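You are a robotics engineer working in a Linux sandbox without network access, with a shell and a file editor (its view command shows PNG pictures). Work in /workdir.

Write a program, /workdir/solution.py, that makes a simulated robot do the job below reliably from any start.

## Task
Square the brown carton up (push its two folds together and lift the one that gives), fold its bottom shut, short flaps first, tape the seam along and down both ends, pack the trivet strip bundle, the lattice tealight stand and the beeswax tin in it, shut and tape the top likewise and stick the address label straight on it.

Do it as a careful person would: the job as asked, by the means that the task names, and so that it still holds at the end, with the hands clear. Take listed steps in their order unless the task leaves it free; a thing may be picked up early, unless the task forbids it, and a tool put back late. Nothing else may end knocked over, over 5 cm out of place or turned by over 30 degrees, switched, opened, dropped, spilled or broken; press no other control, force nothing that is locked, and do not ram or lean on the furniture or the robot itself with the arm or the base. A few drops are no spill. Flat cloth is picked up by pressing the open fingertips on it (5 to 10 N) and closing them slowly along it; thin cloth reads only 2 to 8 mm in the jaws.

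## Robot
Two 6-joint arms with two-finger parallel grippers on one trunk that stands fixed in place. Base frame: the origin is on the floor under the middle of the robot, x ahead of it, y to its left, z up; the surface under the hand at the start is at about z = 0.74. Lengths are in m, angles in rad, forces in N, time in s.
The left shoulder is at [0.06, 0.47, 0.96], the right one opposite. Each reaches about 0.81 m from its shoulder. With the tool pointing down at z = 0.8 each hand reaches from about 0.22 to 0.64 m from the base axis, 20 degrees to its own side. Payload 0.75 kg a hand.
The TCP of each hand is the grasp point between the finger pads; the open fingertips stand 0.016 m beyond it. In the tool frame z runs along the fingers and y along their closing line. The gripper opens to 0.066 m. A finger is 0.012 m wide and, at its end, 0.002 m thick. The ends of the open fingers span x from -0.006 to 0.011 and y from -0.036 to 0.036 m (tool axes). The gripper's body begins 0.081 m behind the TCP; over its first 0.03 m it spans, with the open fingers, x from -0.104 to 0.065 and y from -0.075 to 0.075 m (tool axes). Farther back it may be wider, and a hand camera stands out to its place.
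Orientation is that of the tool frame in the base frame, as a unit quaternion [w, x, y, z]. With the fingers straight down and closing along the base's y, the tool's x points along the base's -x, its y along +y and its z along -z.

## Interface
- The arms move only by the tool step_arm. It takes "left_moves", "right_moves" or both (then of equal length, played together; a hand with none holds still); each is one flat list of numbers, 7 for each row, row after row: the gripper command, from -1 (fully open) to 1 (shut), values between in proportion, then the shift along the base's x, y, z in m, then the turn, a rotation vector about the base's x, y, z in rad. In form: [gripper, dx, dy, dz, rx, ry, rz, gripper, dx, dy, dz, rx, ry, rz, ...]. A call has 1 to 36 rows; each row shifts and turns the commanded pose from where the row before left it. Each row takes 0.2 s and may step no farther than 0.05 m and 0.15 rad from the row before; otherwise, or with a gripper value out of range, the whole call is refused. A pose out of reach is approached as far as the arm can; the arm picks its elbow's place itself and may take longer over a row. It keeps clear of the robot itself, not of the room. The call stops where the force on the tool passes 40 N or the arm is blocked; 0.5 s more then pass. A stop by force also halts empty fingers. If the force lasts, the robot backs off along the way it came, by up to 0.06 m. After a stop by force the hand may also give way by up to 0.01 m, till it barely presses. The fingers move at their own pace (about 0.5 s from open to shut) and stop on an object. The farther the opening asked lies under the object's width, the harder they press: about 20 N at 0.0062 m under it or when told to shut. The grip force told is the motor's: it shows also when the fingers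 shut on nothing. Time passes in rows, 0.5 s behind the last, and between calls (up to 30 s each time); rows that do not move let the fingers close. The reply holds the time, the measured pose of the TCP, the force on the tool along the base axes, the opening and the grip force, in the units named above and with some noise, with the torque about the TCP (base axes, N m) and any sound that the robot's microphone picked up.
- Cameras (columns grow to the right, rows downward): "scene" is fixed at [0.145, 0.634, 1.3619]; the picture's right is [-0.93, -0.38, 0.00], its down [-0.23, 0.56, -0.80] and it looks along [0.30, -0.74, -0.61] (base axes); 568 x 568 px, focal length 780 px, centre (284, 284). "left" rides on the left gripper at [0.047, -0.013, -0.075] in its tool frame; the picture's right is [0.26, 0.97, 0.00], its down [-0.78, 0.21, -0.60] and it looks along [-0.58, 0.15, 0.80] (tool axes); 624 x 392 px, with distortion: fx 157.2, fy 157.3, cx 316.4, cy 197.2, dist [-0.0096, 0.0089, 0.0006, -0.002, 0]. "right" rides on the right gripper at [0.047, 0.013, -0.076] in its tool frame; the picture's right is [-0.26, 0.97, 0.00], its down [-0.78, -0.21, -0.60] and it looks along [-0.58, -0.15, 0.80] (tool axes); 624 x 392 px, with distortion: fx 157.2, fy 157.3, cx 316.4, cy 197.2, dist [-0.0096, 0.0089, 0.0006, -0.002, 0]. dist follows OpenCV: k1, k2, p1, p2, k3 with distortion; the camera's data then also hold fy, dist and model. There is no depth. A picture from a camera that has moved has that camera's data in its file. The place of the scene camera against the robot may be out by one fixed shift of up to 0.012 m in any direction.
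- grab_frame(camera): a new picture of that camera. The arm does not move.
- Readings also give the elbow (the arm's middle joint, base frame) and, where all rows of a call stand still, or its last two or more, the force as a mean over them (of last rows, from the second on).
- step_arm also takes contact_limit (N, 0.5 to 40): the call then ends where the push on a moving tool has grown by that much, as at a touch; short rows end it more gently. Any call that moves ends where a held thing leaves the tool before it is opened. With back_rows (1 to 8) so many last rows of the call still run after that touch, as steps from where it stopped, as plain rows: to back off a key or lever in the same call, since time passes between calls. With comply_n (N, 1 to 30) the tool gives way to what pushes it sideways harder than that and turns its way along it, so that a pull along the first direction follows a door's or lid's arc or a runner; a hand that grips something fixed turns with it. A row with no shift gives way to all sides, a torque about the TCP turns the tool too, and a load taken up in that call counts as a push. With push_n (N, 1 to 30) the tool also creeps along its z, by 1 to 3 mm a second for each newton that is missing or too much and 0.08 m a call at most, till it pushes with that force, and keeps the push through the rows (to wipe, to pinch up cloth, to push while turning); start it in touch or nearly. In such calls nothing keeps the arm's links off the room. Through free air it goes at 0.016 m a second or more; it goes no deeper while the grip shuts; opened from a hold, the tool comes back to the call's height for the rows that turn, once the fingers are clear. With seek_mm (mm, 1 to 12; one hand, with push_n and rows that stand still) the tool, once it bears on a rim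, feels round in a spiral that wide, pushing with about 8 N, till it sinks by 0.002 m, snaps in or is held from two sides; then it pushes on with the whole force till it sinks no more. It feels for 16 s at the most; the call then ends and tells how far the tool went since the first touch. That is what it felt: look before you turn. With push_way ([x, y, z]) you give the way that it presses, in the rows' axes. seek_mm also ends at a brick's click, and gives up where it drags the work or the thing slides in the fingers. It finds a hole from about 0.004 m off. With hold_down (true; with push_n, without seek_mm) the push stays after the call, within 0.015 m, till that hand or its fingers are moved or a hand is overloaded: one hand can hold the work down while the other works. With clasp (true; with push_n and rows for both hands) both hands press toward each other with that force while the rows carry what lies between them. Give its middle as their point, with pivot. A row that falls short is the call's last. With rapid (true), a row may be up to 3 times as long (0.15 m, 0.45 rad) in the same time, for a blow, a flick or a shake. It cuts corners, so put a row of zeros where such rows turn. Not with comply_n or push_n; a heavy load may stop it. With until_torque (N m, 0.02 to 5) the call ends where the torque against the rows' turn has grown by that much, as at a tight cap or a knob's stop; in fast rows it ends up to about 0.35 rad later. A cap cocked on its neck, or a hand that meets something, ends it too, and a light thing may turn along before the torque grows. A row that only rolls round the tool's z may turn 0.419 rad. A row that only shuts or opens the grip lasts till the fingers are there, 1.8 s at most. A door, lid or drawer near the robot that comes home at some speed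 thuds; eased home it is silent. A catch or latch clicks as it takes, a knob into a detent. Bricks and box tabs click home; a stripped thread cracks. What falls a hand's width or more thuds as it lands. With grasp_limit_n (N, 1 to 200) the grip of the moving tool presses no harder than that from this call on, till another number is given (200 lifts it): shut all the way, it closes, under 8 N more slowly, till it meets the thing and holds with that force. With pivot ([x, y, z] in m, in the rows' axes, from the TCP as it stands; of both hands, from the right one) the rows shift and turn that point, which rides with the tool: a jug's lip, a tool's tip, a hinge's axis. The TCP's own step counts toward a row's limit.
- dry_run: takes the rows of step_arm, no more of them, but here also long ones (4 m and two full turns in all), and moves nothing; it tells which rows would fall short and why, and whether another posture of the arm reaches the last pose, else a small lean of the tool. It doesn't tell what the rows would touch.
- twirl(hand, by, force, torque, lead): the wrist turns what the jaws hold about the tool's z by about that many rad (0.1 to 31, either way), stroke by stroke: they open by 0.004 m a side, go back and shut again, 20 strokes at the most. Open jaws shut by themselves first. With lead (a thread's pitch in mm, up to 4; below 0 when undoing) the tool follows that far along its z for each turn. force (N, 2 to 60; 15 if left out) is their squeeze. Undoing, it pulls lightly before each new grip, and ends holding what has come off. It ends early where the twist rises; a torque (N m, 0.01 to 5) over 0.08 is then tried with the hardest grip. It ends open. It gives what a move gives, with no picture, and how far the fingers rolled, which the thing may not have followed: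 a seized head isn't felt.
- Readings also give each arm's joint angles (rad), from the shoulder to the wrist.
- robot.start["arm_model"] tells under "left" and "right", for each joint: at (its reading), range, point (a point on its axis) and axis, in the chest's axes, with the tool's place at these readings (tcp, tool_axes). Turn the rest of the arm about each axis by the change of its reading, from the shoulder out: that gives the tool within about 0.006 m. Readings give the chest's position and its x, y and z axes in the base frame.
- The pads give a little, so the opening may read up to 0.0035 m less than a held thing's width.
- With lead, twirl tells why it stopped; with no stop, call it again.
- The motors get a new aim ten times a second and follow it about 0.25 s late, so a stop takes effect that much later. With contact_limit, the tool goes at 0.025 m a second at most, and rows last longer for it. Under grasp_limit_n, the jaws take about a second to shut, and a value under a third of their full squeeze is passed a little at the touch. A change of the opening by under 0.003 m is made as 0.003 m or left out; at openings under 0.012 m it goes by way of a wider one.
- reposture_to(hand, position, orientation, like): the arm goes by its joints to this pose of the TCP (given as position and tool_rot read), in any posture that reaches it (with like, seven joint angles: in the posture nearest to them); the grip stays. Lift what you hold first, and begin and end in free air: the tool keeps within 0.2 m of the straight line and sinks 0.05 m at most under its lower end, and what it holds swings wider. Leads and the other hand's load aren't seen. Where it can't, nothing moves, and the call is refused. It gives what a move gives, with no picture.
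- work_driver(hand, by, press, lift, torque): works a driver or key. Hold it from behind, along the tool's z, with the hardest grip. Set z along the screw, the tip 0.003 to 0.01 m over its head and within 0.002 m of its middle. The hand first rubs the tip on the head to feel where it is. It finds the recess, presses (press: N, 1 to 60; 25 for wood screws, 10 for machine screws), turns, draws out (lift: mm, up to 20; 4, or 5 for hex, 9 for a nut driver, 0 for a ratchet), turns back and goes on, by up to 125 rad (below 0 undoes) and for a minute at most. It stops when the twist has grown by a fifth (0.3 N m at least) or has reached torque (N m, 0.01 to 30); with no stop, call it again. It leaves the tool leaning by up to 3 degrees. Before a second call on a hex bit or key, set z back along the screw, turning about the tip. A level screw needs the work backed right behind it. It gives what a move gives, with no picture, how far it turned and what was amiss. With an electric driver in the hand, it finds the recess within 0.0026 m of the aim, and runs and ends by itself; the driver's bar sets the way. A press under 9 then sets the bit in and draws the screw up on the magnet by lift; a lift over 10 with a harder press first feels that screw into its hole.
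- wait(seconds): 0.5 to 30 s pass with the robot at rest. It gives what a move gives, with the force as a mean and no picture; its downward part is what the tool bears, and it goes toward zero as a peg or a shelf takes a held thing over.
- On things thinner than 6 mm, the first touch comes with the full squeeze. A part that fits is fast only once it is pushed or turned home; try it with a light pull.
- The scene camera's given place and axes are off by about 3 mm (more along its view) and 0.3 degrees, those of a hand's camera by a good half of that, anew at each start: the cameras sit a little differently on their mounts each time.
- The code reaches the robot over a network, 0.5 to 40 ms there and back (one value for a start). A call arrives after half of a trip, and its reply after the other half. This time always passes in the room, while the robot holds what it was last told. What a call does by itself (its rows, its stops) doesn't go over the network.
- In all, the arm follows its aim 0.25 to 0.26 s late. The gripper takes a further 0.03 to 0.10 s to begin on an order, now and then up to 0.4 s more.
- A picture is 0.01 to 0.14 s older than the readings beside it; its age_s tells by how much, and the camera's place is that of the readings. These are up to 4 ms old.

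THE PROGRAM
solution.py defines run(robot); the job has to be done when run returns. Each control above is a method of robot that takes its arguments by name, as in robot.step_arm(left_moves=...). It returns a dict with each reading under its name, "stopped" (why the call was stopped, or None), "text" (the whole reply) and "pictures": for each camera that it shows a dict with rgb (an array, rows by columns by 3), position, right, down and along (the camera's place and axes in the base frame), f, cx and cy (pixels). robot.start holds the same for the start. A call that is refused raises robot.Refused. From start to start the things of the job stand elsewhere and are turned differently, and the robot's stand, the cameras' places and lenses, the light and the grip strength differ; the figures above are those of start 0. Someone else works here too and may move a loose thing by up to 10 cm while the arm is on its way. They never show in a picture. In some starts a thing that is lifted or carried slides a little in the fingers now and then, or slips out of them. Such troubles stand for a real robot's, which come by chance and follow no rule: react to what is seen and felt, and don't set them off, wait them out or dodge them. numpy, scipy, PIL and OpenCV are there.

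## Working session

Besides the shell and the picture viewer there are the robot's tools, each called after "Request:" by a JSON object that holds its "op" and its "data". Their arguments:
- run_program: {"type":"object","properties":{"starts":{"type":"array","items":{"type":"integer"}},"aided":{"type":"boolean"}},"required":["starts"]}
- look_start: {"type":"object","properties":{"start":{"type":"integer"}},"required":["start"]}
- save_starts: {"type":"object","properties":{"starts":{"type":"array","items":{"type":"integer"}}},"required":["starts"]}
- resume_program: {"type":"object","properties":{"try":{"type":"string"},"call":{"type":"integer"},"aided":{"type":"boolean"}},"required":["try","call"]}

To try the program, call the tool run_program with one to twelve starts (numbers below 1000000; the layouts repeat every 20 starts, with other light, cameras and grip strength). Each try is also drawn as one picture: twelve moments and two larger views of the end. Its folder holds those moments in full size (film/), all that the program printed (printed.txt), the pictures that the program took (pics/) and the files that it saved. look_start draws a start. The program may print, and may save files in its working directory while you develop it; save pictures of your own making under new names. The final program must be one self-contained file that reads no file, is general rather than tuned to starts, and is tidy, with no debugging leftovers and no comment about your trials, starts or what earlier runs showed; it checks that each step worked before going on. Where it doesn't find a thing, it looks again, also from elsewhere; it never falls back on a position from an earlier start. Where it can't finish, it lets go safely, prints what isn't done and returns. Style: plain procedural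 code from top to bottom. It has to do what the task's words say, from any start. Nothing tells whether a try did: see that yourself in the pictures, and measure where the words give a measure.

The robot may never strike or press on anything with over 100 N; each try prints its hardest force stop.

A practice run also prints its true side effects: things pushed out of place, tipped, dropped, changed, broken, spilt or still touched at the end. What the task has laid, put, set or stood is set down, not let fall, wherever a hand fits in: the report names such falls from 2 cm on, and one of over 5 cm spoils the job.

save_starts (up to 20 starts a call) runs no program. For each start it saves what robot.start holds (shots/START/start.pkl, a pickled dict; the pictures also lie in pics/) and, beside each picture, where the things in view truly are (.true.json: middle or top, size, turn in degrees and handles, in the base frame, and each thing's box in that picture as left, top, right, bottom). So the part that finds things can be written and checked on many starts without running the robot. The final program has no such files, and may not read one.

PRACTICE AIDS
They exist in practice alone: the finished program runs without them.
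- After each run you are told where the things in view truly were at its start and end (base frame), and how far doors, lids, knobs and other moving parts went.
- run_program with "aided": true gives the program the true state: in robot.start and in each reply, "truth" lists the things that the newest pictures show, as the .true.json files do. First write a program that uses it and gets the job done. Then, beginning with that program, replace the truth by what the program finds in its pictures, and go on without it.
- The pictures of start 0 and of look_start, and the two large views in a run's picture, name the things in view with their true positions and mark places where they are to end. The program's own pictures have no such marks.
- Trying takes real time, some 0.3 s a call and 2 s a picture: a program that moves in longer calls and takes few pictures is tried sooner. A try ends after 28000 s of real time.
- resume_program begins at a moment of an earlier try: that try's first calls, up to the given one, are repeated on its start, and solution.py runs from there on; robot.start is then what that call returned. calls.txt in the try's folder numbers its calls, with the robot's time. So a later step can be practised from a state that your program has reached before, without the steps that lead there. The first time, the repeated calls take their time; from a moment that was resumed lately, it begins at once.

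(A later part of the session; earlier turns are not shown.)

```bash
cd /workdir; cat dev/src/e_carry.py; python3 /tmp/t12.py
```

```text
# ---------------------------------------------------------------- carrying the goods

GOODS = {"trivet": vec(0.14, 0.042, 0.019), "stand": vec(0.052, 0.052, 0.04), "tin": vec(0.05, 0.05, 0.02)}
GRIP_HEIGHT = {"trivet": 0.023, "stand": 0.039, "tin": 0.022}
SYMMETRY = {"trivet": 180, "stand": 90, "tin": 30}
FLOOR = 0.012
LEANS = (0, 10, -10, 20, -20, 30, -30, 40, -40, 50, -50)


def block(middle, size):
    """A box that stands on the point middle."""
    return middle + size[2] / 2 * Z, np.eye(3), size / 2


def body(name, place, yaw):
    """The boxes of a thing. Its place is on the floor under it, the table's height being 0."""
    if name == "label":
        yaw = wrap(yaw, 180)
        parts = [block(0.026 * X, vec(0.116, 0.12, 0.076)), block(NIL, vec(0.116, 0.078, 0.076))]
    elif name == "gun":
        left = -Y if LIE.get(name) == "fallen gun" else Y
        parts = [block(NIL, vec(0.13, 0.03, 0.044)), block(0.125 * X + 0.024 * left, vec(0.12, 0.11, 0.058)),
                 block(0.21 * X - 0.02 * left, vec(0.08, 0.055, 0.058))]
    elif name == "leaflet":
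        parts = [(vec(0.097 + s * 0.046, 0, 0.133), about(Y, -20 * s), vec(0.003, 0.21, 0.141)) for s in (1, -1)]
    elif name == "tin":
        parts = [(0.01 * Z, about(Z, a), GOODS[name] * vec(0.49, 0.13, 0.5)) for a in range(0, 180, 30)]
    else:
        parts = [block(NIL, GOODS[name])]
    return moved(parts, place + TABLE * Z, about(Z, yaw))


def obstacles(*but):
    askew = max(0, *(0.55 * SIDE[hand] * BELIEF["x"][ZERO[hand]][0] for hand in HANDS))
    boxes = moved([DECK], askew * X, np.eye(3))
    boxes += [box for name in THING if name not in but for box in body(name, *THING[name])]
    return as_boxes(boxes + ([] if "carton" in but else list(zip(*carton_boxes(*carton())))))


def outline(boxes):
    boxes = as_boxes(boxes)
    return placed(edge_points(np.maximum(boxes[2], 0.005), 0.01), boxes)


def distances(points, boxes):
    """How near each of the points comes to the boxes."""
    beyond = np.abs((points - boxes[0][:, None]) @ boxes[1]) - boxes[2][:, None]
    return (np.linalg.norm(np.maximum(beyond, 0), axis=-1) + np.minimum(beyond.max(-1), 0)).min(0)


def clearance(points, boxes):
    return distances(points, boxes).min()


@functools.lru_cache(None)
def hand_points(gap):
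    return outline(hand_boxes(gap))


def hand_room(p, R, boxes, points=hand_points(OPEN)):
    points = points @ R.T + p
    near = np.linalg.norm(np.maximum(np.abs(((p - boxes[0])[:, None] @ boxes[1])[:, 0]) - boxes[2], 0), axis=1) < 0.2
    return clearance(points, [column[near] for column in boxes]) if near.any() else 0.1


def grasps(hand, name, place, yaw, lean, boxes):
    """The poses, with their room, in which a hand can hold a good at a place.

    In the carton the hand may also tilt sideways, so that the good lands on one edge first.
    """
    found = []
    tight = place[2] > 0
    tilts = (0, 8, -8, 14, -14) if tight else (0,)
    points = hand_points(GOODS[name][1] + 0.008 if tight else OPEN)
    for way, tilt in itertools.product(yaw + np.arange(0, 360, SYMMETRY[name]), tilts):
        R = about(compass(way), tilt) @ frame(sin(lean) * compass(way) - cos(lean) * Z, compass(way))
        p = place + (TABLE + GRIP_HEIGHT[name] + GOODS[name][1] / 2 * abs(sin(tilt))) * Z - 0.0025 * R[:, 0]
        if postures(hand, p + 0.07 * Z, R) and postures(hand, p, R):
            found.append((hand_room(p, R, boxes, points) - 0.00005 * abs(tilt), p, R))
    return sorted((g for g in found if g[0] > (0.0045 if tight else 0.003)), key=lambda g: -g[0])


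def carry_path(start, end, height, turn):
    """Down to one grasp, up to a height, across while turning about the upright, and down to the other."""
    across = [(level(start[0] + t * (end[0] - start[0])) + height * Z, about(Z, t * turn) @ start[1])
              for t in np.r_[0, shares(max(np.linalg.norm(end[0] - start[0]) / 0.025, abs(turn) / 7))]]
    return [(start[0] + 0.07 * Z, start[1]), start, *across, (across[-1][0], end[1]), end]


def route(hand, name, origin, starts, ends, boxes):
    """The room, path and turn of the best way from one of some grasps to one of some others."""
    pairs = sorted(itertools.product(starts[:4], ends[:4]), key=lambda pair: -min(pair[0][0], pair[1][0]))
    for (room, *start), (other, *end) in pairs:
        short = wrap(heading(end[1][:, 1]) - heading(start[1][:, 1]))
        points = np.vstack([hand_points(OPEN), (outline(body(name, *origin)) - start[0]) @ start[1]])
        heights = [(start[0][2] + 0.024, 0.012), (0.87, 0.005), (0.965, 0.005)][int(origin[0][2] > 0):]
        for turn, (height, margin) in itertools.product((short, short - 360 * np.sign(short)), heights):
            path = carry_path(start, end, height, turn)
            if abs(turn) < 230 and all(hand_room(*aim, boxes, points) > margin for aim in path[-3:1:-1]):
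                if best_posture(hand, path)[0] > 0.02:
                    return min(room, other, 0.016), path, turn
    return 0, None, 0


def plan_carry(name, targets):
    """The best way found of taking a good to one of the targets, which come in order of merit."""
    boxes = obstacles(name)
    picks = {(hand, lean): grasps(hand, name, *THING[name], lean, boxes) for hand in HANDS for lean in LEANS}
    best = (0, None)
    for rank, target in enumerate(itertools.islice(targets, 60) if any(picks.values()) else []):
        for (hand, lean), starts in picks.items():
            worth = 1 - abs(lean) / 160 - rank / 80
            if starts and worth * min(starts[0][0], 0.016) > best[0]:
                ends = grasps(hand, name, *target, lean, boxes)
                room, path, turn = route(hand, name, THING[name], starts, ends, boxes)
                if worth * room > best[0]:
                    best = worth * room, (hand, path, (target[0], THING[name][1] + turn))
    return best[1]


def overhead(hand, p, R):
    """The highest pose over a given one that is worth going to and within reach."""
    usable = [q for q in postures(hand, p, R) if leeway(hand, [(p, R)], q) > -0.06]
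    for up in np.arange(0.98 - p[2], 0, -0.02):
        if usable and all(leeway(hand, [(p + (up + 0.02) * Z, R)], q) > -0.1 for q in usable):
            return p + up * Z, R
    return p, R


def refind(name, pictures, look=None):
    """Tells whether the pictures show a thing in its place, and notes that place more exactly."""
    place, yaw = THING[name]
    sure, *seen = locate(look or LIE.get(name, name), pictures, (place, 0.02, 0.02))
    if sure > 1 and np.linalg.norm(seen[0] - place) < 0.018:
        THING[name] = seen[0], yaw + wrap(seen[1] - yaw, SYMMETRY.get(name, 180)) * (name != "tin")
        return True
    return False


def in_carton(place):
    p, R, _, _ = carton()
    return R[2, 2] > 0.8 and (np.abs(level(place - p) @ R)[:2] < (END, FLANK)).all()


def search_views(near):
    """Postures from which to look for a thing, those nearest to a place first."""
    views = [(hand, q) for hand in HANDS for q in SURVEY[hand]]
    for hand, side in itertools.product(HANDS, (X, -X)):
        merit, q = best_posture(hand, [((level(carton()[0]) if in_carton(near) else near) + Z, frame(-Z, side))])
        if merit > 0.05:
            views.append((hand, tuple(q)))
    views = [view for view in views if hand_room(*forward(*view), obstacles()) > 0.025]
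    return sorted(views, key=lambda view: np.linalg.norm(level(forward(*view)[0]) - near))


def identify(name, pictures, area):
    """How sure the best match of a thing is, its place and heading, and the way it lies."""
    def best(*arguments):
        return max(((*locate(look, pictures, *arguments), look) for look in LOOKS if name in look.split()),
                   key=lambda seen: seen[0])

    seen = best(area, obstacles(name, "carton"))
    return best((seen[1] + FLOOR * Z, 0.03, 0.03)) if in_carton(seen[1]) else seen


def search_for(name):
    """Looks from ever more sides for a thing that has been moved or has fallen, the last time from close by."""
    pictures, near = {}, level(THING[name][0])
    areas = [(near, 0.16, 0.16)] * 2 + [TABLE_TOP] * 3
    if name == "gun":
        areas = [(vec(0.4, SITE["gun"][0][1] + 0.22, 0), 0.24, 0.35)] * 4
    for area in areas:
        for hand, q in [view for view in search_views(near) if view not in pictures][:3]:
            stand_back(OTHER[hand])
            travel({hand: vec(*q)}, {hand: OPEN})
            pictures[hand, q] = take(hand)
            go_home(hand)
        sure, place, yaw, lie = identify(name, pictures.values(), area)
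        if sure > 1 and np.linalg.norm(level(place) - near) < 0.08:
            THING[name], LIE[name] = (place, yaw), lie
            for other in GOODS:
                refind(other, pictures.values())
            return
        if sure > 0.7:
            near = level(place)
    raise RuntimeError(f"the {name} is lost")


def jaw_gap(name, grasp):
    """The opening that leaves as much room round a good as beside the fingers, and that room."""
    width, boxes = GOODS[name][1], obstacles(name)
    return max((min((gap - width) / 2, hand_room(*grasp, boxes, hand_points(gap))), gap)
               for gap in np.arange(OPEN, width + 0.007, -0.004))[::-1]


def carry(name, find_targets):
    """Takes a good to one of the targets; tells whether any of them was within reach."""
    confirmed = False
    for _ in range(6):
        plan = plan_carry(name, find_targets())
        if not plan:
            return False
        hand, path, target = plan
        place, yaw = THING[name]
        stand_back(OTHER[hand])
        reach({hand: [(*overhead(hand, *path[0]), OPEN)] + path})
        go({hand: (*path[0], jaw_gap(name, path[1])[0] if place[2] else OPEN)})
        seen = refind(name, [take(hand)]) or confirmed
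        turn = about(Z, THING[name][1] - yaw)
        start = THING[name][0] + turn @ (path[1][0] - place), turn @ path[1][1]
        path = carry_path(start, path[-1], path[2][0][2], target[1] - THING[name][1])
        fits = leeway(hand, path, ARM[hand]["q"]) > 0 and jaw_gap(name, start)[1] > 0.002
        arrived = seen and fits and pick_and_put(hand, name, path, target)
        go({hand: overhead(hand, ARM[hand]["p"], ARM[hand]["R"])}, step=0.02)
        go_home(hand)
        if arrived:
            return True
        if fits or not seen:
            search_for(name)
            confirmed = not seen and np.linalg.norm(THING[name][0] - place) < 0.008
    raise RuntimeError(f"the {name} could not be carried")


def follow_carton(hand, end):
    """Looks at the carton past the load; gives the pose that lies in it as end did."""
    p, R, _, _ = carton()
    doubt(0.002, 1)
    fit_carton([take(hand)])
    turn = about(Z, heading(carton()[1][:, 0]) - heading(R[:, 0]))
    return level(carton()[0]) + turn @ (end[0] - level(p)), turn @ end[1]


def pick_and_put(hand, name, path, target):
    """Grips gently, carries, sets down and lets go; tells whether the good came all the way."""
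    def holding():
        return np.abs(opening(hand) - GOODS[name]).min() < 0.006

    height, (end, R), arrived = path[2][0][2], path[-1], False
    go({hand: (*path[0], jaw_gap(name, path[1])[0])})
    settle(hand, within=0.002)
    back = inverse(hand, *path[2], ARM[hand]["q"])
    try:
        go({hand: path[1]}, step=0.015, free=False)
        go({hand: (None, None, 0)}, still=3, grasp_limit_n=12)
        if holding():
            ARM[hand]["load"] = moved(moved(body(name, *THING[name]), -path[1][0], np.eye(3)), NIL, path[1][1].T)
            go({hand: path[2]}, step=0.02)
            play({hand: path[3:-1]})
            if target[0][2]:
                end, R = follow_carton(hand, path[-1])
                go({hand: (level(end) + height * Z, R)})
                go({hand: (end + 0.07 * Z,)}, step=0.02)
            settle(hand, within=0.002)
            go({hand: (end + 0.008 * Z,)}, step=0.015, free=False)
            if lag(hand)[2] < 0.006:
                settle(hand, within=0.002)
            arrived = holding()
            go({hand: (end - 0.002 * Z,)}, step=0.004, free=False)
    except RuntimeError:
        arrived = False
        if holding():
            go({hand: (level(ARM[hand]["p"]) + height * Z,)})
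            swing({hand: [back]})
            go({hand: path[1]}, step=0.015, free=False)
    if ARM[hand]["load"]:
        THING[name] = (target[0] + level(end - path[-1][0]), target[1]) if arrived else (level(pose(hand)[0]), 0)
    ARM[hand]["load"] = []
    go({hand: (None, None, min(opening(hand) + 0.011, OPEN) if arrived else OPEN)}, still=1, grasp_limit_n=200)
    return arrived


def table_places(name, wish, busy=None):
    """Free places for a good among the other things, the nearest to the wished one first."""
    others = obstacles(name)
    leftmost = THING["label"][0][1] + 0.1
    shape = outline(body(name, NIL, 0))
    places = [vec(x, y, 0) for x in np.arange(0.26, 0.61, 0.02) for y in np.arange(leftmost - 0.03, -0.3, -0.02)]
    for place in sorted(places, key=lambda place: np.linalg.norm(place - wish)):
        for yaw in {"trivet": (0, 45, 90, 135), "stand": (0, 45), "tin": (0,)}[name]:
            points = shape @ about(Z, yaw).T + place
            on_table = points[:, 0].min() > 0.225 and points[:, 1].max() < leftmost
            if on_table and clearance(points, others) > 0.012 and (busy is None or clearance(points, busy) > 0.007):
                yield place, yaw


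def bring(name, find_targets):
    """Takes a good to one of the targets, if need be by way of places nearer to both arms."""
    def nearer():
        now = np.linalg.norm(THING[name][0] - middle)
        return itertools.takewhile(lambda place: np.linalg.norm(place[0] - middle) < now - 0.04, table_places(name, middle))

    middle = SITE["spot"] + vec(-0.04, 0.19, 0)
    while not carry(name, find_targets):
        if not carry(name, nearer):
            return False
    return True


def make_room(busy):
    """Moves aside those goods that are in the way, or that the standing carton would hem in."""
    def in_reach(name, place):
        shell = block(SITE["spot"] + TABLE * Z, vec(0.27, 2 * END, 0.17))
        boxes = as_boxes([*zip(*obstacles("carton", *GOODS)), shell])
        return any(room > 0.008 and best_posture("left", [(p, R), (p + 0.11 * Z, R)])[0] > 0.1
                   for lean in LEANS[:7] for room, p, R in grasps("left", name, *place, lean, boxes))

    def better_places(name):
        return lambda: (place for place in table_places(name, THING[name][0], busy) if in_reach(name, place))

    def in_the_way():
        return [name for name in GOODS if clearance(outline(body(name, *THING[name])), busy) < 0.005]

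    hemmed_in = [name for name in GOODS if name not in in_the_way() and not in_reach(name, THING[name])]
    for _ in range(3 * len(GOODS)):
        if any(bring(name, better_places(name)) for name in in_the_way()):
            continue
        if hemmed_in:
            bring(hemmed_in[-1], better_places(hemmed_in.pop()))
        elif not any(bring(name, lambda: table_places(name, THING[name][0], busy)) for name in in_the_way()):
            break
    if in_the_way():
        raise RuntimeError(f"there is no room to put the {in_the_way()[0]} aside")


c0 0.5 pw 1 wr 1
101/3 49 0.68 (15 1) 5 | 101/6 49 0.81 (15 1) 0 | 101/3 49 0.51 (3 -16) 5 | 101/6 49 0.68 (3 -10) 5 | 102/3 -5 0.44 (22 23) -3 | 102/6 12 0.51 (10 11) -3 | 102/3 -5 0.50 (4 46) -2 | 102/6 -5 0.58 (10 16) 3 | 102/3 -5 0.51 (9 15) 3 | 102/6 -5 0.57 (9 15) 3 | 102/3 -5 0.45 (8 19) -1 | 102/6 12 0.41 (26 -10) -7 | 101/3 down 0.56 (-6 1) -6 | 101/6 down 0.67 (0 -4) 0 | 101/3 down 0.58 (4 -3) -1 | 101/6 down 0.72 (-7 8) -1 | 99/3 down 0.66 (-3 7) 0 | 99/6 down 0.74 (-3 7) 0 | 
c0 1 pw 2 wr 1
101/3 49 0.49 (15 1) 5 | 101/6 49 0.67 (15 1) 0 | 101/3 49 0.31 (3 -16) 5 | 101/6 49 0.50 (3 -10) 5 | 102/3 -5 0.24 (16 35) 8 | 102/6 12 0.30 (10 11) -3 | 102/3 12 0.31 (34 -37) 153 | 102/6 -5 0.37 (10 16) 3 | 102/3 -5 0.31 (9 15) 3 | 102/6 -5 0.36 (9 15) 3 | 102/3 12 0.26 (14 1) 4 | 102/6 12 0.27 (8 7) 4 | 101/3 down 0.36 (-6 1) -6 | 101/6 down 0.50 (11 -4) 0 | 101/3 down 0.37 (4 -3) -1 | 101/6 down 0.54 (-7 8) -1 | 99/3 down 0.46 (-3 7) 0 | 99/6 down 0.58 (-3 7) 0 | 
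c0 1 pw 2 wr 0.5
101/3 49 0.58 (15 1) 5 | 101/6 49 0.73 (15 1) 0 | 101/3 49 0.42 (-14 7) -12 | 101/6 49 0.63 (-2 13) 5 | 102/3 -5 0.36 (22 23) -3 | 102/6 12 0.45 (10 11) -3 | 102/3 12 0.45 (34 -37) 153 | 102/6 -5 0.47 (10 16) 3 | 102/3 -5 0.44 (15 9) -2 | 102/6 12 0.46 (15 3) -2 | 102/3 12 0.37 (14 1) 4 | 102/6 12 0.41 (8 7) 4 | 101/3 down 0.44 (-6 1) -6 | 101/6 down 0.58 (-6 -4) 0 | 101/3 down 0.46 (4 20) -1 | 101/6 down 0.60 (-7 8) -1 | 99/3 down 0.56 (-3 7) 0 | 99/6 down 0.66 (-3 7) 0 | 
c0 0.3 pw 3 wr 1
101/3 49 0.79 (15 1) 5 | 101/6 49 0.88 (15 1) 0 | 101/3 49 0.65 (3 -16) 5 | 101/6 49 0.65 (3 -10) 5 | 102/3 -5 0.46 (16 35) 8 | 102/6 12 0.42 (10 0) 8 | 102/3 12 0.52 (34 -37) 153 | 102/6 -5 0.43 (10 16) 3 | 102/3 -5 0.52 (-2 21) 3 | 102/6 -5 0.38 (9 15) 3 | 102/3 12 0.42 (8 7) 4 | 102/6 12 0.35 (8 7) 4 | 101/3 down 0.64 (-6 -4) 0 | 101/6 down 0.66 (11 -4) 0 | 101/3 down 0.67 (-7 -3) -1 | 101/6 down 0.76 (-7 8) -1 | 99/3 down 0.77 (-3 7) 0 | 99/6 down 0.83 (-3 7) 0 | 
```

```bash
cd /workdir; cat dev/src/h_tape.py; cat dev/src/z_run.py
```

```text
# ---------------------------------------------------------------- taping
# The gun's x runs along its handle to its head and its y toward its roll. It is gripped from
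# above as it lies, and swings down in the fingers as it is lifted. While it is held, GUN has
# its place in the tool's axes and how far it is turned there.

ROLLER, ROLLER_RADIUS = vec(0.235, -0.0335, 0), 0.012
GUN_BOXES = [(NIL, np.eye(3), vec(0.058, 0.0095, 0.0135)),
             *[(vec(0.13, 0.028, 0), about(Z, a), vec(0.053, 0.0105, 0.024)) for a in np.arange(0, 180, 22.5)],
             (vec(0.155, 0.005, -0.027), np.eye(3), vec(0.085, 0.03, 0.002))]


def in_hand(state):
    return state[:3], rotation(state[3:]) @ np.column_stack([Z, Y, -X])


def measure_gun(first=False):
    """Fits the gun's handle and roll to a picture from the hand that holds it."""
    def model(y):
        return seen_from(as_boxes(moved(moved(GUN_BOXES, *in_hand(guess + y)), *pose("right"))), *camera_pose(picture))

    box, place, direction = edge_points(as_boxes(GUN_BOXES)[2], 0.003)
    edges = [column[(box == 0) | (box < 9) & (direction[:, 0] == 0)] for column in (box, place, direction)]
    picture = take("right")
    for widening, swung in ((1, 0), (2.5, 0), (2.5, -0.18), (2.5, 0.18), (4, 0))[first:]:
        guess = GUN["state"] + vec(0, 0, 0, 0, swung, 0)
        spread = vec(0.002 * widening, 0.001, 0.003 * widening, 0.06, 0.05 * widening, 0.015)
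        fit = max((fit_edges(picture, picture["card"], edges, model, np.diag(spread ** 2)) for _ in range(5)),
                  key=lambda f: f["score"])
        if opening("right") > 0.015 and fit["share"] > 0.62:
            GUN["state"] = guess + fit["y"]
            return
    raise RuntimeError("the tape gun is not in the hand as it should be")


def gun_arc(rise, head=0.244, length=0.252, lean=20):
    """The pose of the hand that holds the gun's handle while its head rests on the table."""
    place, way, upturned = THING["gun"][0], compass(THING["gun"][1]), LIE.get("gun") == "fallen gun"
    height = TABLE + 0.015 + (0.007 if upturned else 0.014) * cos(rise) + length * sin(rise)
    p = place + (head - length * cos(rise)) * way + height * Z
    lean = min(lean, 400 * (p[0] - 0.24))
    return p, frame(sin(lean) * way - cos(lean) * Z, way if upturned else -way)


def drawn_in(p):
    """A point nearer to the robot, from where the hanging gun gets past the leaflet."""
    return vec(min(p[0], 0.36), *p[1:])


def gun_lift(first_lean):
    return [gun_arc(rise, 0.244 - 0.0015 * rise, lean=np.interp(rise, (20, 70), (first_lean, 20)))
            for rise in range(0, 73, 4)]


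def gun_lean(offset=NIL):
    """The room, and the lean of the hand, with which the handle is best gripped and lifted."""
    def room(lean):
        arc = [(p + offset, R) for p, R in gun_lift(lean)]
        return min(*(hand_room(*aim, boxes, hand_points(0.05)) for aim in arc[::2]), 0.2 * (arc[0][0][0] - 0.27),
                   hand_room(*arc[0], head, hand_points(0.05)), 0.006, 0.1 * best_posture("right", arc)[0] + 0.006)

    boxes, head = obstacles("gun"), as_boxes(moved(body("gun", *THING["gun"])[1:], offset, np.eye(3)))
    return max(((room(lean), lean) for lean in (20, 0, 35, -20)), key=lambda rated: rated[0])


def take_gun():
    """Grips the handle and lifts it till the gun hangs."""
    room, lean = gun_lean()
    arc = gun_lift(lean)
    if room < -0.008:
        raise RuntimeError("the tape gun lies where it cannot be gripped")
    reach({"right": [(arc[0][0] + 0.1 * Z, arc[0][1], OPEN), *arc]})
    GUN["state"] = vec(-0.006, 0, 0.016, 0, -0.05, 0)
    if not refind("gun", [take("right")], "handle" if LIE.get("gun") == "fallen gun" else "gun"):
        raise RuntimeError("the tape gun has been moved")
    arc = gun_lift(lean)
    go({"right": (arc[0][0] + 0.04 * Z, arc[0][1], 0.05)})
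    settle("right", within=0.002)
    go({"right": arc[0]}, step=0.015)
    go({"right": (None, None, 0)}, still=3)
    play({"right": arc}, free=False)
    shift({"right": 0.07 * Z}, step=0.012, still=2)
    measure_gun(first=True)
    THING["gun"], LIE["gun"] = SITE["gun"], "gun"


def put_gun():
    p, R = in_hand(GUN["state"])
    arc = [gun_arc(rise, 0.244, (p + R @ ROLLER)[2] + 0.01, 20 + rise / 6) for rise in range(76, -1, -4)]
    over = postures("right", drawn_in(arc[0][0]) + 0.04 * Z, arc[0][1])[int(ARM["right"]["q"][4] < 0)]
    swing({"right": [over]}, pace=0.1)
    go({"right": (arc[0][0] + 0.04 * Z,)}, step=0.02)
    go({"right": arc[0]}, step=0.01, free=False)
    play({"right": arc}, free=False)
    go({"right": (None, None, 0.05)}, still=2)
    GUN.clear()
    shift({"right": 0.1 * Z}, step=0.02)


def drag_gun():
    """Slides the gun, under fingertips that press on its roll, to where the handle can be gripped, if it can."""
    def clear(way):
        x, y, _ = start + way
        return 0.28 < x < 0.6 and y > SITE["gun"][0][1] - 0.08 and all(
            clearance(shape + t * way, boxes) > min(clearance(shape, boxes), 0.007) - 0.002 for t in shares(6))

    parts, boxes = body("gun", *THING["gun"]), obstacles("gun")
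    start, shape = level(parts[1][0]) + (TABLE + 0.058) * Z, outline(parts)
    ways = list(filter(clear, (far * compass(angle) for far in (0.07, 0.13, 0.2) for angle in range(-90, 270, 20))))
    if not ways:
        return False
    way = max(ways, key=lambda way: gun_lean(way)[0] + gun_lean(0.7 * way)[0]
              - 0.01 * np.linalg.norm(THING["gun"][0] + way - SITE["gun"][0]))
    plans = [(hand, [(*touching(start + t * way, -Z, compass(side), lean), 0.03) for t in np.linspace(0, 1, 16)])
             for hand in HANDS[::-1] for lean in (0, 20, -20) for side in range(0, 360, 30)]
    hand, aims = max(plans, key=lambda plan: min(
        0.01, 0.1 * best_posture(*plan)[0], *(hand_room(*aim[:2], boxes) for aim in plan[1][::5])))
    stand_back(OTHER[hand])
    reach({hand: [(*overhead(hand, *aims[0][:2]), OPEN)] + aims})
    go({hand: (aims[0][0] + 0.015 * Z, *aims[0][1:])})
    go({hand: (*aims[0], -4 * Z)}, step=0.006, free=False)
    play({hand: [(point + lag(hand) * Z, *rest, -10 * Z) for point, *rest in aims[:1] + aims]}, free=False)
    shift({hand: 0.01 * Z}, step=0.006, free=False)
    go({hand: (*overhead(hand, *aims[-1][:2]), OPEN)})
    go_home(hand)
    THING["gun"] = THING["gun"][0] + way, THING["gun"][1]
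    return True


def lay_gun_flat():
    """Takes a gun that stands on its roll by the handle and lays it on its side, right of the carton."""
    def lift(along, lean, slant, side):
        grip = place + about(Z, yaw) @ raised_handle(ON_ROLL[LIE["gun"]], along) + (TABLE - 0.006) * Z
        R = about(way, slant) @ frame(sin(lean) * way - cos(lean) * Z, side * way)
        high = level(place) + 0.1 * way + (TABLE + 0.34) * Z, frame(-Z, side * way)
        return [(grip - 0.07 * R[:, 2], R), *[blend((grip, R), high, t) for t in np.linspace(0, 1, 16)]]

    def merit(choice):
        room = min(hand_room(*aim, boxes) for aim in lift(*choice)[:5])
        return min(room, 0.015, 0.1 * best_posture("right", lift(*choice))[0]) - 0.0001 * np.abs(choice[1:3]).sum()

    def laid(lean, back=0.0):
        R = frame(sin(lean) * Y - cos(lean) * Z, -X)
        return vec(0.35, -0.41, TABLE + 0.05) - (0.25 + back) * R[:, 2], R

    (place, yaw), boxes, way = THING["gun"], obstacles("gun"), compass(THING["gun"][1])
    aims = lift(*max(itertools.product((0, 0.025, -0.025), (0, 25, -25), (0, 18, -18), (1, -1)), key=merit))
    reach({"right": [(*overhead("right", *aims[0]), OPEN), *aims]})
    go({"right": aims[0]})
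    settle("right", within=0.002)
    go({"right": aims[1]}, step=0.012, free=False)
    go({"right": (None, None, 0)}, still=3)
    play({"right": aims[1:]}, free=False)
    go({"right": (laid(0, 0.04)[0],)}, step=0.02)
    swing({"right": [postures("right", *laid(0, 0.04))[0]]}, pace=0.1)
    play({"right": [laid(lean) for lean in range(0, 61, 4)]}, free=False)
    go({"right": (None, None, 0.045)}, still=3)
    go({"right": laid(60, 0.11)}, step=0.015)
    THING["gun"] = level(laid(90)[0]), 90


def fetch_gun():
    """Brings a gun that has been dropped or moved back to its place."""
    for _ in range(4):
        search_for("gun")
        if LIE["gun"] in ON_ROLL:
            lay_gun_flat()
        elif gun_lean()[0] > 0.002 or not drag_gun():
            take_gun()
            return put_gun()
    raise RuntimeError("the tape gun could not be brought back")


def on_seam(ahead, up):
    """The point so far to the right of the upper seam's middle and so high above it."""
    return carton()[0] + ahead * seamwise() + (LID + up) * Z


def seamwise():
    return unit(level(outward(carton()[1], "right")))


def gun_aim(ahead, up, lean, push=NIL):
    """Puts the roller's middle at a point by the seam, with the handle leaning to the right."""
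    head, roll = -cos(lean) * Z - sin(lean) * seamwise(), sin(lean) * Z - cos(lean) * seamwise()
    p, axes = in_hand(GUN["state"])
    swung = unit(axes[:, 0] * vec(1, 0, 1))
    R = np.column_stack([head, roll, np.cross(head, roll)]) @ np.array([swung, Y, np.cross(swung, Y)])
    return on_seam(ahead, up) - R @ (p + axes @ ROLLER), R, 0, push


def holding_aim(ahead, up, push=NIL):
    """Puts the left fingertips on both sides of a point by the seam."""
    return *tip_at(on_seam(ahead, up), frame(seamwise() - Z, Z)), 0.054, push


def hold_flaps():
    reach({"left": [(*holding_aim(-0.1, 0.08)[:2], OPEN), holding_aim(-0.08, 0), holding_aim(-0.13, -0.05)]})
    look("left", slide=0.001)
    go({"left": holding_aim(-0.08, 0.055)})
    settle("left", within=0.002)
    for up, force in ((0.035, 1), (0.02, 5), (0.002, 9)):
        go({"left": holding_aim(-0.08, up, -force * Z)}, step=0.008, free=False)
    expect(flaps=dict.fromkeys(upper_flaps(), 90))
    look("left", slide=0.003)
    if fingertips("left")[2] > on_seam(0, 0.008)[2]:
        raise RuntimeError("the long flaps would not lie flat")


def tape_along(force):
    """Rolls from the middle of the seam out over its right end."""
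    go({"right": gun_aim(0.02, 0.04, 18)}, step=0.02)
    measure_gun()
    go({"right": gun_aim(-0.002, 0.024, 18)}, step=0.015)
    settle("right", within=0.002)
    go({"right": gun_aim(-0.002, ROLLER_RADIUS, 18, -2 * Z)}, step=0.005, free=False)
    go({"right": gun_aim(-0.002, ROLLER_RADIUS, 18, -force * Z)}, still=1)
    up = ROLLER_RADIUS + lag("right")[2]
    play({"right": [gun_aim(x, up, 18 - 60 * x, -force * Z) for x in np.r_[-0.002, -0.002:0.135:0.005]]})
    go({"right": gun_aim(0.15, 0.015, 20)}, step=0.01, free=False)


def tape_down(force):
    """Rolls down the right end wall while the left hand backs the other one."""
    def aims(depth, back, push):
        return {"left": holding_aim(-END - 0.006 - back, -0.036, push * seamwise()),
                "right": gun_aim(END + ROLLER_RADIUS + back + felt, -depth, 88, -push * seamwise())}

    felt = 0
    go({"right": gun_aim(0.15, 0.01, 55)})
    go({"right": aims(0.012, 0.022, 0)["right"]})
    go({"left": holding_aim(-0.08, 0.015)}, free=False)
    go({"left": holding_aim(-0.135, 0.015)})
    go({"left": aims(0, 0.012, 0)["left"]})
    for depth in (0.019, 0.015):
        measure_gun()
        go(aims(depth, 0.009, 0), step=0.01, free=False)
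        settle(*HANDS, within=0.002)
        go(aims(depth, 0, 1), step=0.004, free=False)
        go(aims(depth, 0, force), still=1)
        felt += (lag("right") - lag("left")) @ seamwise()
    measure_gun()
    go(aims(0.05, 0, force), step=0.004)
    go(aims(0.045, 0.02, 0), step=0.01, free=False)
    go({"right": gun_aim(0.22, -0.02, 50)}, step=0.02)


def bare_spots(picture):
    """How many pieces of the seam's right half, and of the wall below it, show no tape."""
    across = np.cross(Z, seamwise()) * vec(-0.045, 0.045, -0.015, -0.006, 0.006, 0.015)[:, None]
    middles = [on_seam(x, 0) for x in np.arange(0.009, END, 0.0184)] + [on_seam(END, -z) for z in (0.013, 0.028, 0.044)]
    eye, axes = camera_pose(picture)
    rgb = lookup(picture["rgb"].astype("f4") + 3, project(picture, (np.array(middles)[:, None] + across - eye) @ axes))
    warmth = np.log(rgb[..., 0] / rgb[..., 2])
    print('   tape',(np.sort(warmth[:, 2:])[:, -2] - warmth[:, :2].min(1)).round(2))
    return np.count_nonzero(np.sort(warmth[:, 2:])[:, -2] - warmth[:, :2].min(1) < 0.3)


def tape_half():
    """Tapes the right half of the upper seam and down the end wall, again if tape is missing."""
    go_home(*HANDS)
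    for force in (7.5, 9, 10.5):
        hold_flaps()
        if not GUN:
            take_gun()
            go({"right": (drawn_in(ARM["right"]["p"]),)}, step=0.025)
        go({"right": gun_aim(0.28, 0.04, 8)}, step=0.025)
        tape_along(force)
        tape_down(force)
        go({"right": gun_aim(0.29, TABLE + 0.05 - on_seam(0, 0)[2], 8), "left": holding_aim(-0.16, 0.06)}, step=0.02)
        bare = bare_spots(look("right", slide=0.004)[0])
        if not bare:
            break
    put_gun()
    if bare > 1:
        raise RuntimeError("the tape would not stick")




# ---------------------------------------------------------------- the job

def begin(robot):
    LINK.update(robot=robot, reading=robot.start)
    BELIEF.update(x=np.zeros(45), P=np.zeros((45, 45)), axes=np.eye(3))
    for hand in HANDS:
        ARM[hand] = {"gap": OPEN, "bias": np.zeros(6), "load": []}
        adopt(hand)


def let_go():
    """Stops pushing, lays the gun down if it is held, and takes the open hands up and away."""
    if GUN and ARM["right"]["gap"] == 0 and opening("right") > 0.015:
        with contextlib.suppress(RuntimeError):
            go({"right": gun_aim(0.28, 0.04, 8)}, step=0.02, free=False)
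        put_gun()
    elif GUN:
        THING["gun"] = level(fingertips("right") + 0.1 * pose("right")[1][:, 2]), 0
    for hand in HANDS:
        with contextlib.suppress(RuntimeError):
            p, R = pose(hand)
            go({hand: (p - 0.03 * R[:, 2] + 0.02 * Z, R)}, step=0.01, free=False)
            go({hand: overhead(hand, ARM[hand]["p"], R)}, step=0.02, free=False)
        swing({hand: [at_home(hand, ARM[hand]["q"])]}, {hand: OPEN})
        reposture(hand, ARM[hand]["q"])


def recover():
    """After a mishap: lets go, finds the carton anew and puts the gun and the carton back."""
    let_go()
    look_from_above()
    if GUN:
        fetch_gun()
    if upper_flaps() and carton()[3].min() > -30:
        strayed = np.linalg.norm(level(carton()[0]) - SITE["spot"]) > 0.025
        if strayed or hinge(upper_flap(Y))[1][1] < cos(12):
            with contextlib.suppress(RuntimeError):
                turn_carton(upper_flap(Y))


def insist(step, *arguments, tries=5):
    for attempt in range(1, tries + 1):
        try:
            if attempt > 1:
                recover()
            return step(*arguments)
        except RuntimeError as trouble:
            if attempt == tries:
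                raise
            print(f"Trying again, as {trouble}.")


def turn(quarters):
    for _ in range(quarters):
        insist(turn_carton, upper_flap(-X))


def square_up():
    insist(make_room, plan_site(), tries=3)
    insist(open_folds)
    insist(roll_over, onto_flaps, -Z)


def fold_shut():
    insist(crease_short_flaps)
    turn(1)
    insist(crease_long_flaps)
    turn(1)


def fold_bottom():
    insist(start_short_flaps)
    fold_shut()


def tape_seam():
    insist(tape_half)
    turn(2)
    insist(tape_half)


def turn_over():
    insist(roll_over, onto_side, X)
    insist(roll_over, onto_bottom, Z)


def fill():
    SITE["spot"] = USUAL_SPOT
    insist(turn_carton, upper_flap(Y))
    insist(splay)
    insist(pack)
    insist(unsplay)


def put_label_on():
    stick_label(*insist(take_label, tries=3))


STEPS = (("find the things", find_everything), ("square the carton up", square_up),
         ("fold the bottom shut", fold_bottom), ("tape the bottom", tape_seam),
         ("turn the carton over", turn_over), ("pack the goods", fill), ("fold the top shut", fold_shut),
         ("tape the top", tape_seam), ("stick the label on", put_label_on))


def run(robot):
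    begin(robot)
    for done, (_, step) in enumerate(STEPS):
        try:
            step()
        except RuntimeError as trouble:
            print(f"Stopped, as {trouble}. Not done: {', '.join(name for name, _ in STEPS[done:])}.")
            break
    with contextlib.suppress(RuntimeError):
        let_go()
```

```bash
cd /workdir; cat dev/ed.py; sed -n '/def drop_trials/,/^def [a-z_]*(/p' dev/w.py; sed -n '/def drop_at/,$p' dev/w.py; cat solution.py; grep -n "mosaic(" dev/src/*.py; grep -n "LIE" dev/src/*.py
```

```text
def edit(f,*pairs):
    p='/workdir/dev/src/'+f; s=open(p).read()
    for a,b in pairs:
        if isinstance(a,tuple): i=s.index(a[0]); j=s.index(a[1],i) if a[1] else len(s); s=s[:i]+b+s[j:]
        else: assert s.count(a)==1,(f,a,s.count(a)); s=s.replace(a,b)
    open(p,'w').write(s)
def drop_trials(counts):
    for k in counts:
        undo=drop_after(k)
        try: insist(tape_once) 
        except RuntimeError as e: print('FAILED',k,e); return
        finally: undo()
def tape_once():
def drop_at(fn,k,hand='right',gap=0.034):
    """dev: opens the hand after the k-th move made inside function fn, as a stand-in for a slip"""
    f=sol.follow; st={'k':k}
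    def g(paths,**kw):
        r=f(paths,**kw)
        if any(t.name==fn for t in traceback.extract_stack()):
            st['k']-=1
            if st['k']==0:
                sol.follow=f; a=ARM[hand]; p,R=a['sent']; sol.send({hand:[(p,R,gap)]*3+[(p,R,a['gap'])]*3})
                for h in paths: adopt(h)
                print('DROP',fn,k,'call',D['n']); raise RuntimeError('test drop')
        return r
    sol.follow=g
def where_gun():
    g=D['T'].get('red tape gun'); print('   gun truly',g['handles'],g['yaw'],g['tilt'])
_sf=sol.search_for
def dsf(*names):
    _sf(*names); r=names[0]; t=D['T'].get(NAMES[r]); print('   found',r,THING[r][0].round(3),THING[r][1],LIE[r],'truly',t and (true_place(r)[0].round(3),round(true_place(r)[1]),t['tilt']))
sol.search_for=dsf

def drop_after(rows,hand='right',gap=0.034):
    """dev: opens the hand after so many rows of holding the gun, as a stand-in for a slip"""
    f=sol.send; st={'k':rows}
    def g(commands,**kw):
        if GUN and hand in commands and commands[hand][0][2]==0 and 0.012<opening(hand)<0.024:
            n=len(commands[hand])
            if st['k']<n:
                sol.send=f; k=st['k']; c={h:v[:k+1] for h,v in commands.items()}
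                c={h:v+[(*v[-1][:2],gap if h==hand else v[-1][2])]*7+[v[-1]]*3 for h,v in c.items()}
                try: f(c)
                except RuntimeError: pass
                for h in commands: adopt(h)
                print('DROP',rows,[t.name for t in traceback.extract_stack() if t.name in('take_gun','tape_along','tape_down','put_gun','tape_half')][-1],'row',k,'of',n,'call',D['n'],'at',pose(hand)[0].round(2)); raise RuntimeError('test drop')
            st['k']-=n
        return f(commands,**kw)
    sol.send=g
    return lambda:setattr(sol,'send',f)
def gun_truth(tag=''):
    T={}
    for c in ('right','left','scene'): T.update(take(c)['truth'])
    g=T.get('red tape gun'); print('   gun',tag,g and (np.round(g['handles'][0],3),g['yaw'],'tilt',g['tilt'],'mid',g['centre']))
marked('drag_gun'); marked('lay_gun_flat'); marked('take_gun'); marked('put_gun')
_lg=sol.let_go
def dlg():
    _lg()
    if not D.get('dry') and GUN: gun_truth()
sol.let_go=dlg
def drop_trials(counts):
    for k in counts:
        undo=drop_after(k)
        try: insist(tape_once) 
        except RuntimeError as e: print('FAILED',k,e); return
        finally: undo()
def tape_once():
    if sol.send.__name__=='g': tape_half()
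import sys; sys.path.insert(0,'/workdir/dev')
from w import *
def main(robot):
    restore(robot,98,180,52); D['loud']=0
    drop_trials([140,22,98,30,158,104,12,148,170,137,33,95])
run=guard(main)
dev/src/d_find.py:31:def mosaic(pictures, colour, points):
dev/src/d_find.py:110:    views = [mosaic(pictures, colour, grid + height * Z) for colour, height, _ in layers]
dev/src/b_arm.py:133:    return read_joints(hand) + BELIEF["x"][ZERO[hand]]
dev/src/b_arm.py:155:    zero = BELIEF["x"][ZERO[hand]]
dev/src/b_arm.py:199:    q = arm["q"] - BELIEF["x"][ZERO[hand]] + arm["bias"] + lost + bent
dev/src/c_vision.py:47:    x = BELIEF["x"] if x is None else x
dev/src/c_vision.py:123:        p, R, points, _ = chain(hand, picture["joints"][hand] + BELIEF["x"][ZERO[hand]])
dev/src/c_vision.py:264:BELIEF = {}
dev/src/c_vision.py:275:    x = BELIEF["x"] if x is None else x
dev/src/c_vision.py:276:    return x[PLACE].copy(), rotation(x[TURN]) @ BELIEF["axes"], x[CORNER], x[FLAPS].copy()
dev/src/c_vision.py:296:    x = BELIEF["x"]
dev/src/c_vision.py:298:    BELIEF["axes"], x[TURN] = now[1] if R is None else R, 0
dev/src/c_vision.py:310:    BELIEF["P"][CARTON, CARTON] += np.diag(spread ** 2)
dev/src/c_vision.py:328:    x, P = BELIEF["x"], BELIEF["P"]
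dev/src/c_vision.py:338:    BELIEF.update(x=x + gain @ fit["y"], P=P - gain @ (C - left) @ gain.T)
dev/src/c_vision.py:347:    start, outcomes = dict(BELIEF), []
dev/src/c_vision.py:349:        BELIEF.update(start, x=start["x"].copy())
dev/src/c_vision.py:354:        outcomes.append((share * (score > 0), score, dict(BELIEF)))
dev/src/c_vision.py:356:    BELIEF.update(belief)
dev/src/d_find.py:148:        BELIEF.update(x=np.zeros(45))
dev/src/d_find.py:151:            BELIEF["P"] = np.pad(np.linalg.inv(prior), (0, 15))
dev/src/d_find.py:154:        outcomes.append((sum(scores), np.count_nonzero(scores), dict(BELIEF)))
dev/src/d_find.py:156:    BELIEF.update(belief)
dev/src/d_find.py:161:LIE = {}
dev/src/d_find.py:180:    before = dict(BELIEF)
dev/src/d_find.py:183:        near = dict(BELIEF)
dev/src/d_find.py:184:        BELIEF.update(before, P=before["P"].copy())
dev/src/d_find.py:186:        widened = BELIEF["P"]
dev/src/d_find.py:190:            BELIEF.update(near)
dev/src/d_find.py:192:            BELIEF.update(before)
dev/src/d_find.py:197:            BELIEF["x"][FLAPS][flap] = flap_angle(flap, pictures)
dev/src/d_find.py:198:    BELIEF.update(x=np.r_[before["x"][:CARTON.start], BELIEF["x"][CARTON]], P=before["P"])
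dev/src/d_find.py:208:    other = {**BELIEF, "x": BELIEF["x"].copy(), "P": BELIEF["P"].copy()}
dev/src/d_find.py:212:        first = dict(BELIEF)
dev/src/d_find.py:213:        BELIEF.update(other)
dev/src/d_find.py:218:        BELIEF.update(first)
dev/src/e_carry.py:21:        left = -Y if LIE.get(name) == "fallen gun" else Y
dev/src/e_carry.py:34:    askew = max(0, *(0.55 * SIDE[hand] * BELIEF["x"][ZERO[hand]][0] for hand in HANDS))
dev/src/e_carry.py:133:    sure, *seen = locate(look or LIE.get(name, name), pictures, (place, 0.02, 0.02))
dev/src/e_carry.py:180:            THING[name], LIE[name] = (place, yaw), lie
dev/src/h_tape.py:37:    place, way, upturned = THING["gun"][0], compass(THING["gun"][1]), LIE.get("gun") == "fallen gun"
dev/src/h_tape.py:73:    if not refind("gun", [take("right")], "handle" if LIE.get("gun") == "fallen gun" else "gun"):
dev/src/h_tape.py:83:    THING["gun"], LIE["gun"] = SITE["gun"], "gun"
dev/src/h_tape.py:132:        grip = place + about(Z, yaw) @ raised_handle(ON_ROLL[LIE["gun"]], along) + (TABLE - 0.006) * Z
dev/src/h_tape.py:165:        if LIE["gun"] in ON_ROLL:
dev/src/z_run.py:5:    BELIEF.update(x=np.zeros(45), P=np.zeros((45, 45)), axes=np.eye(3))
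```

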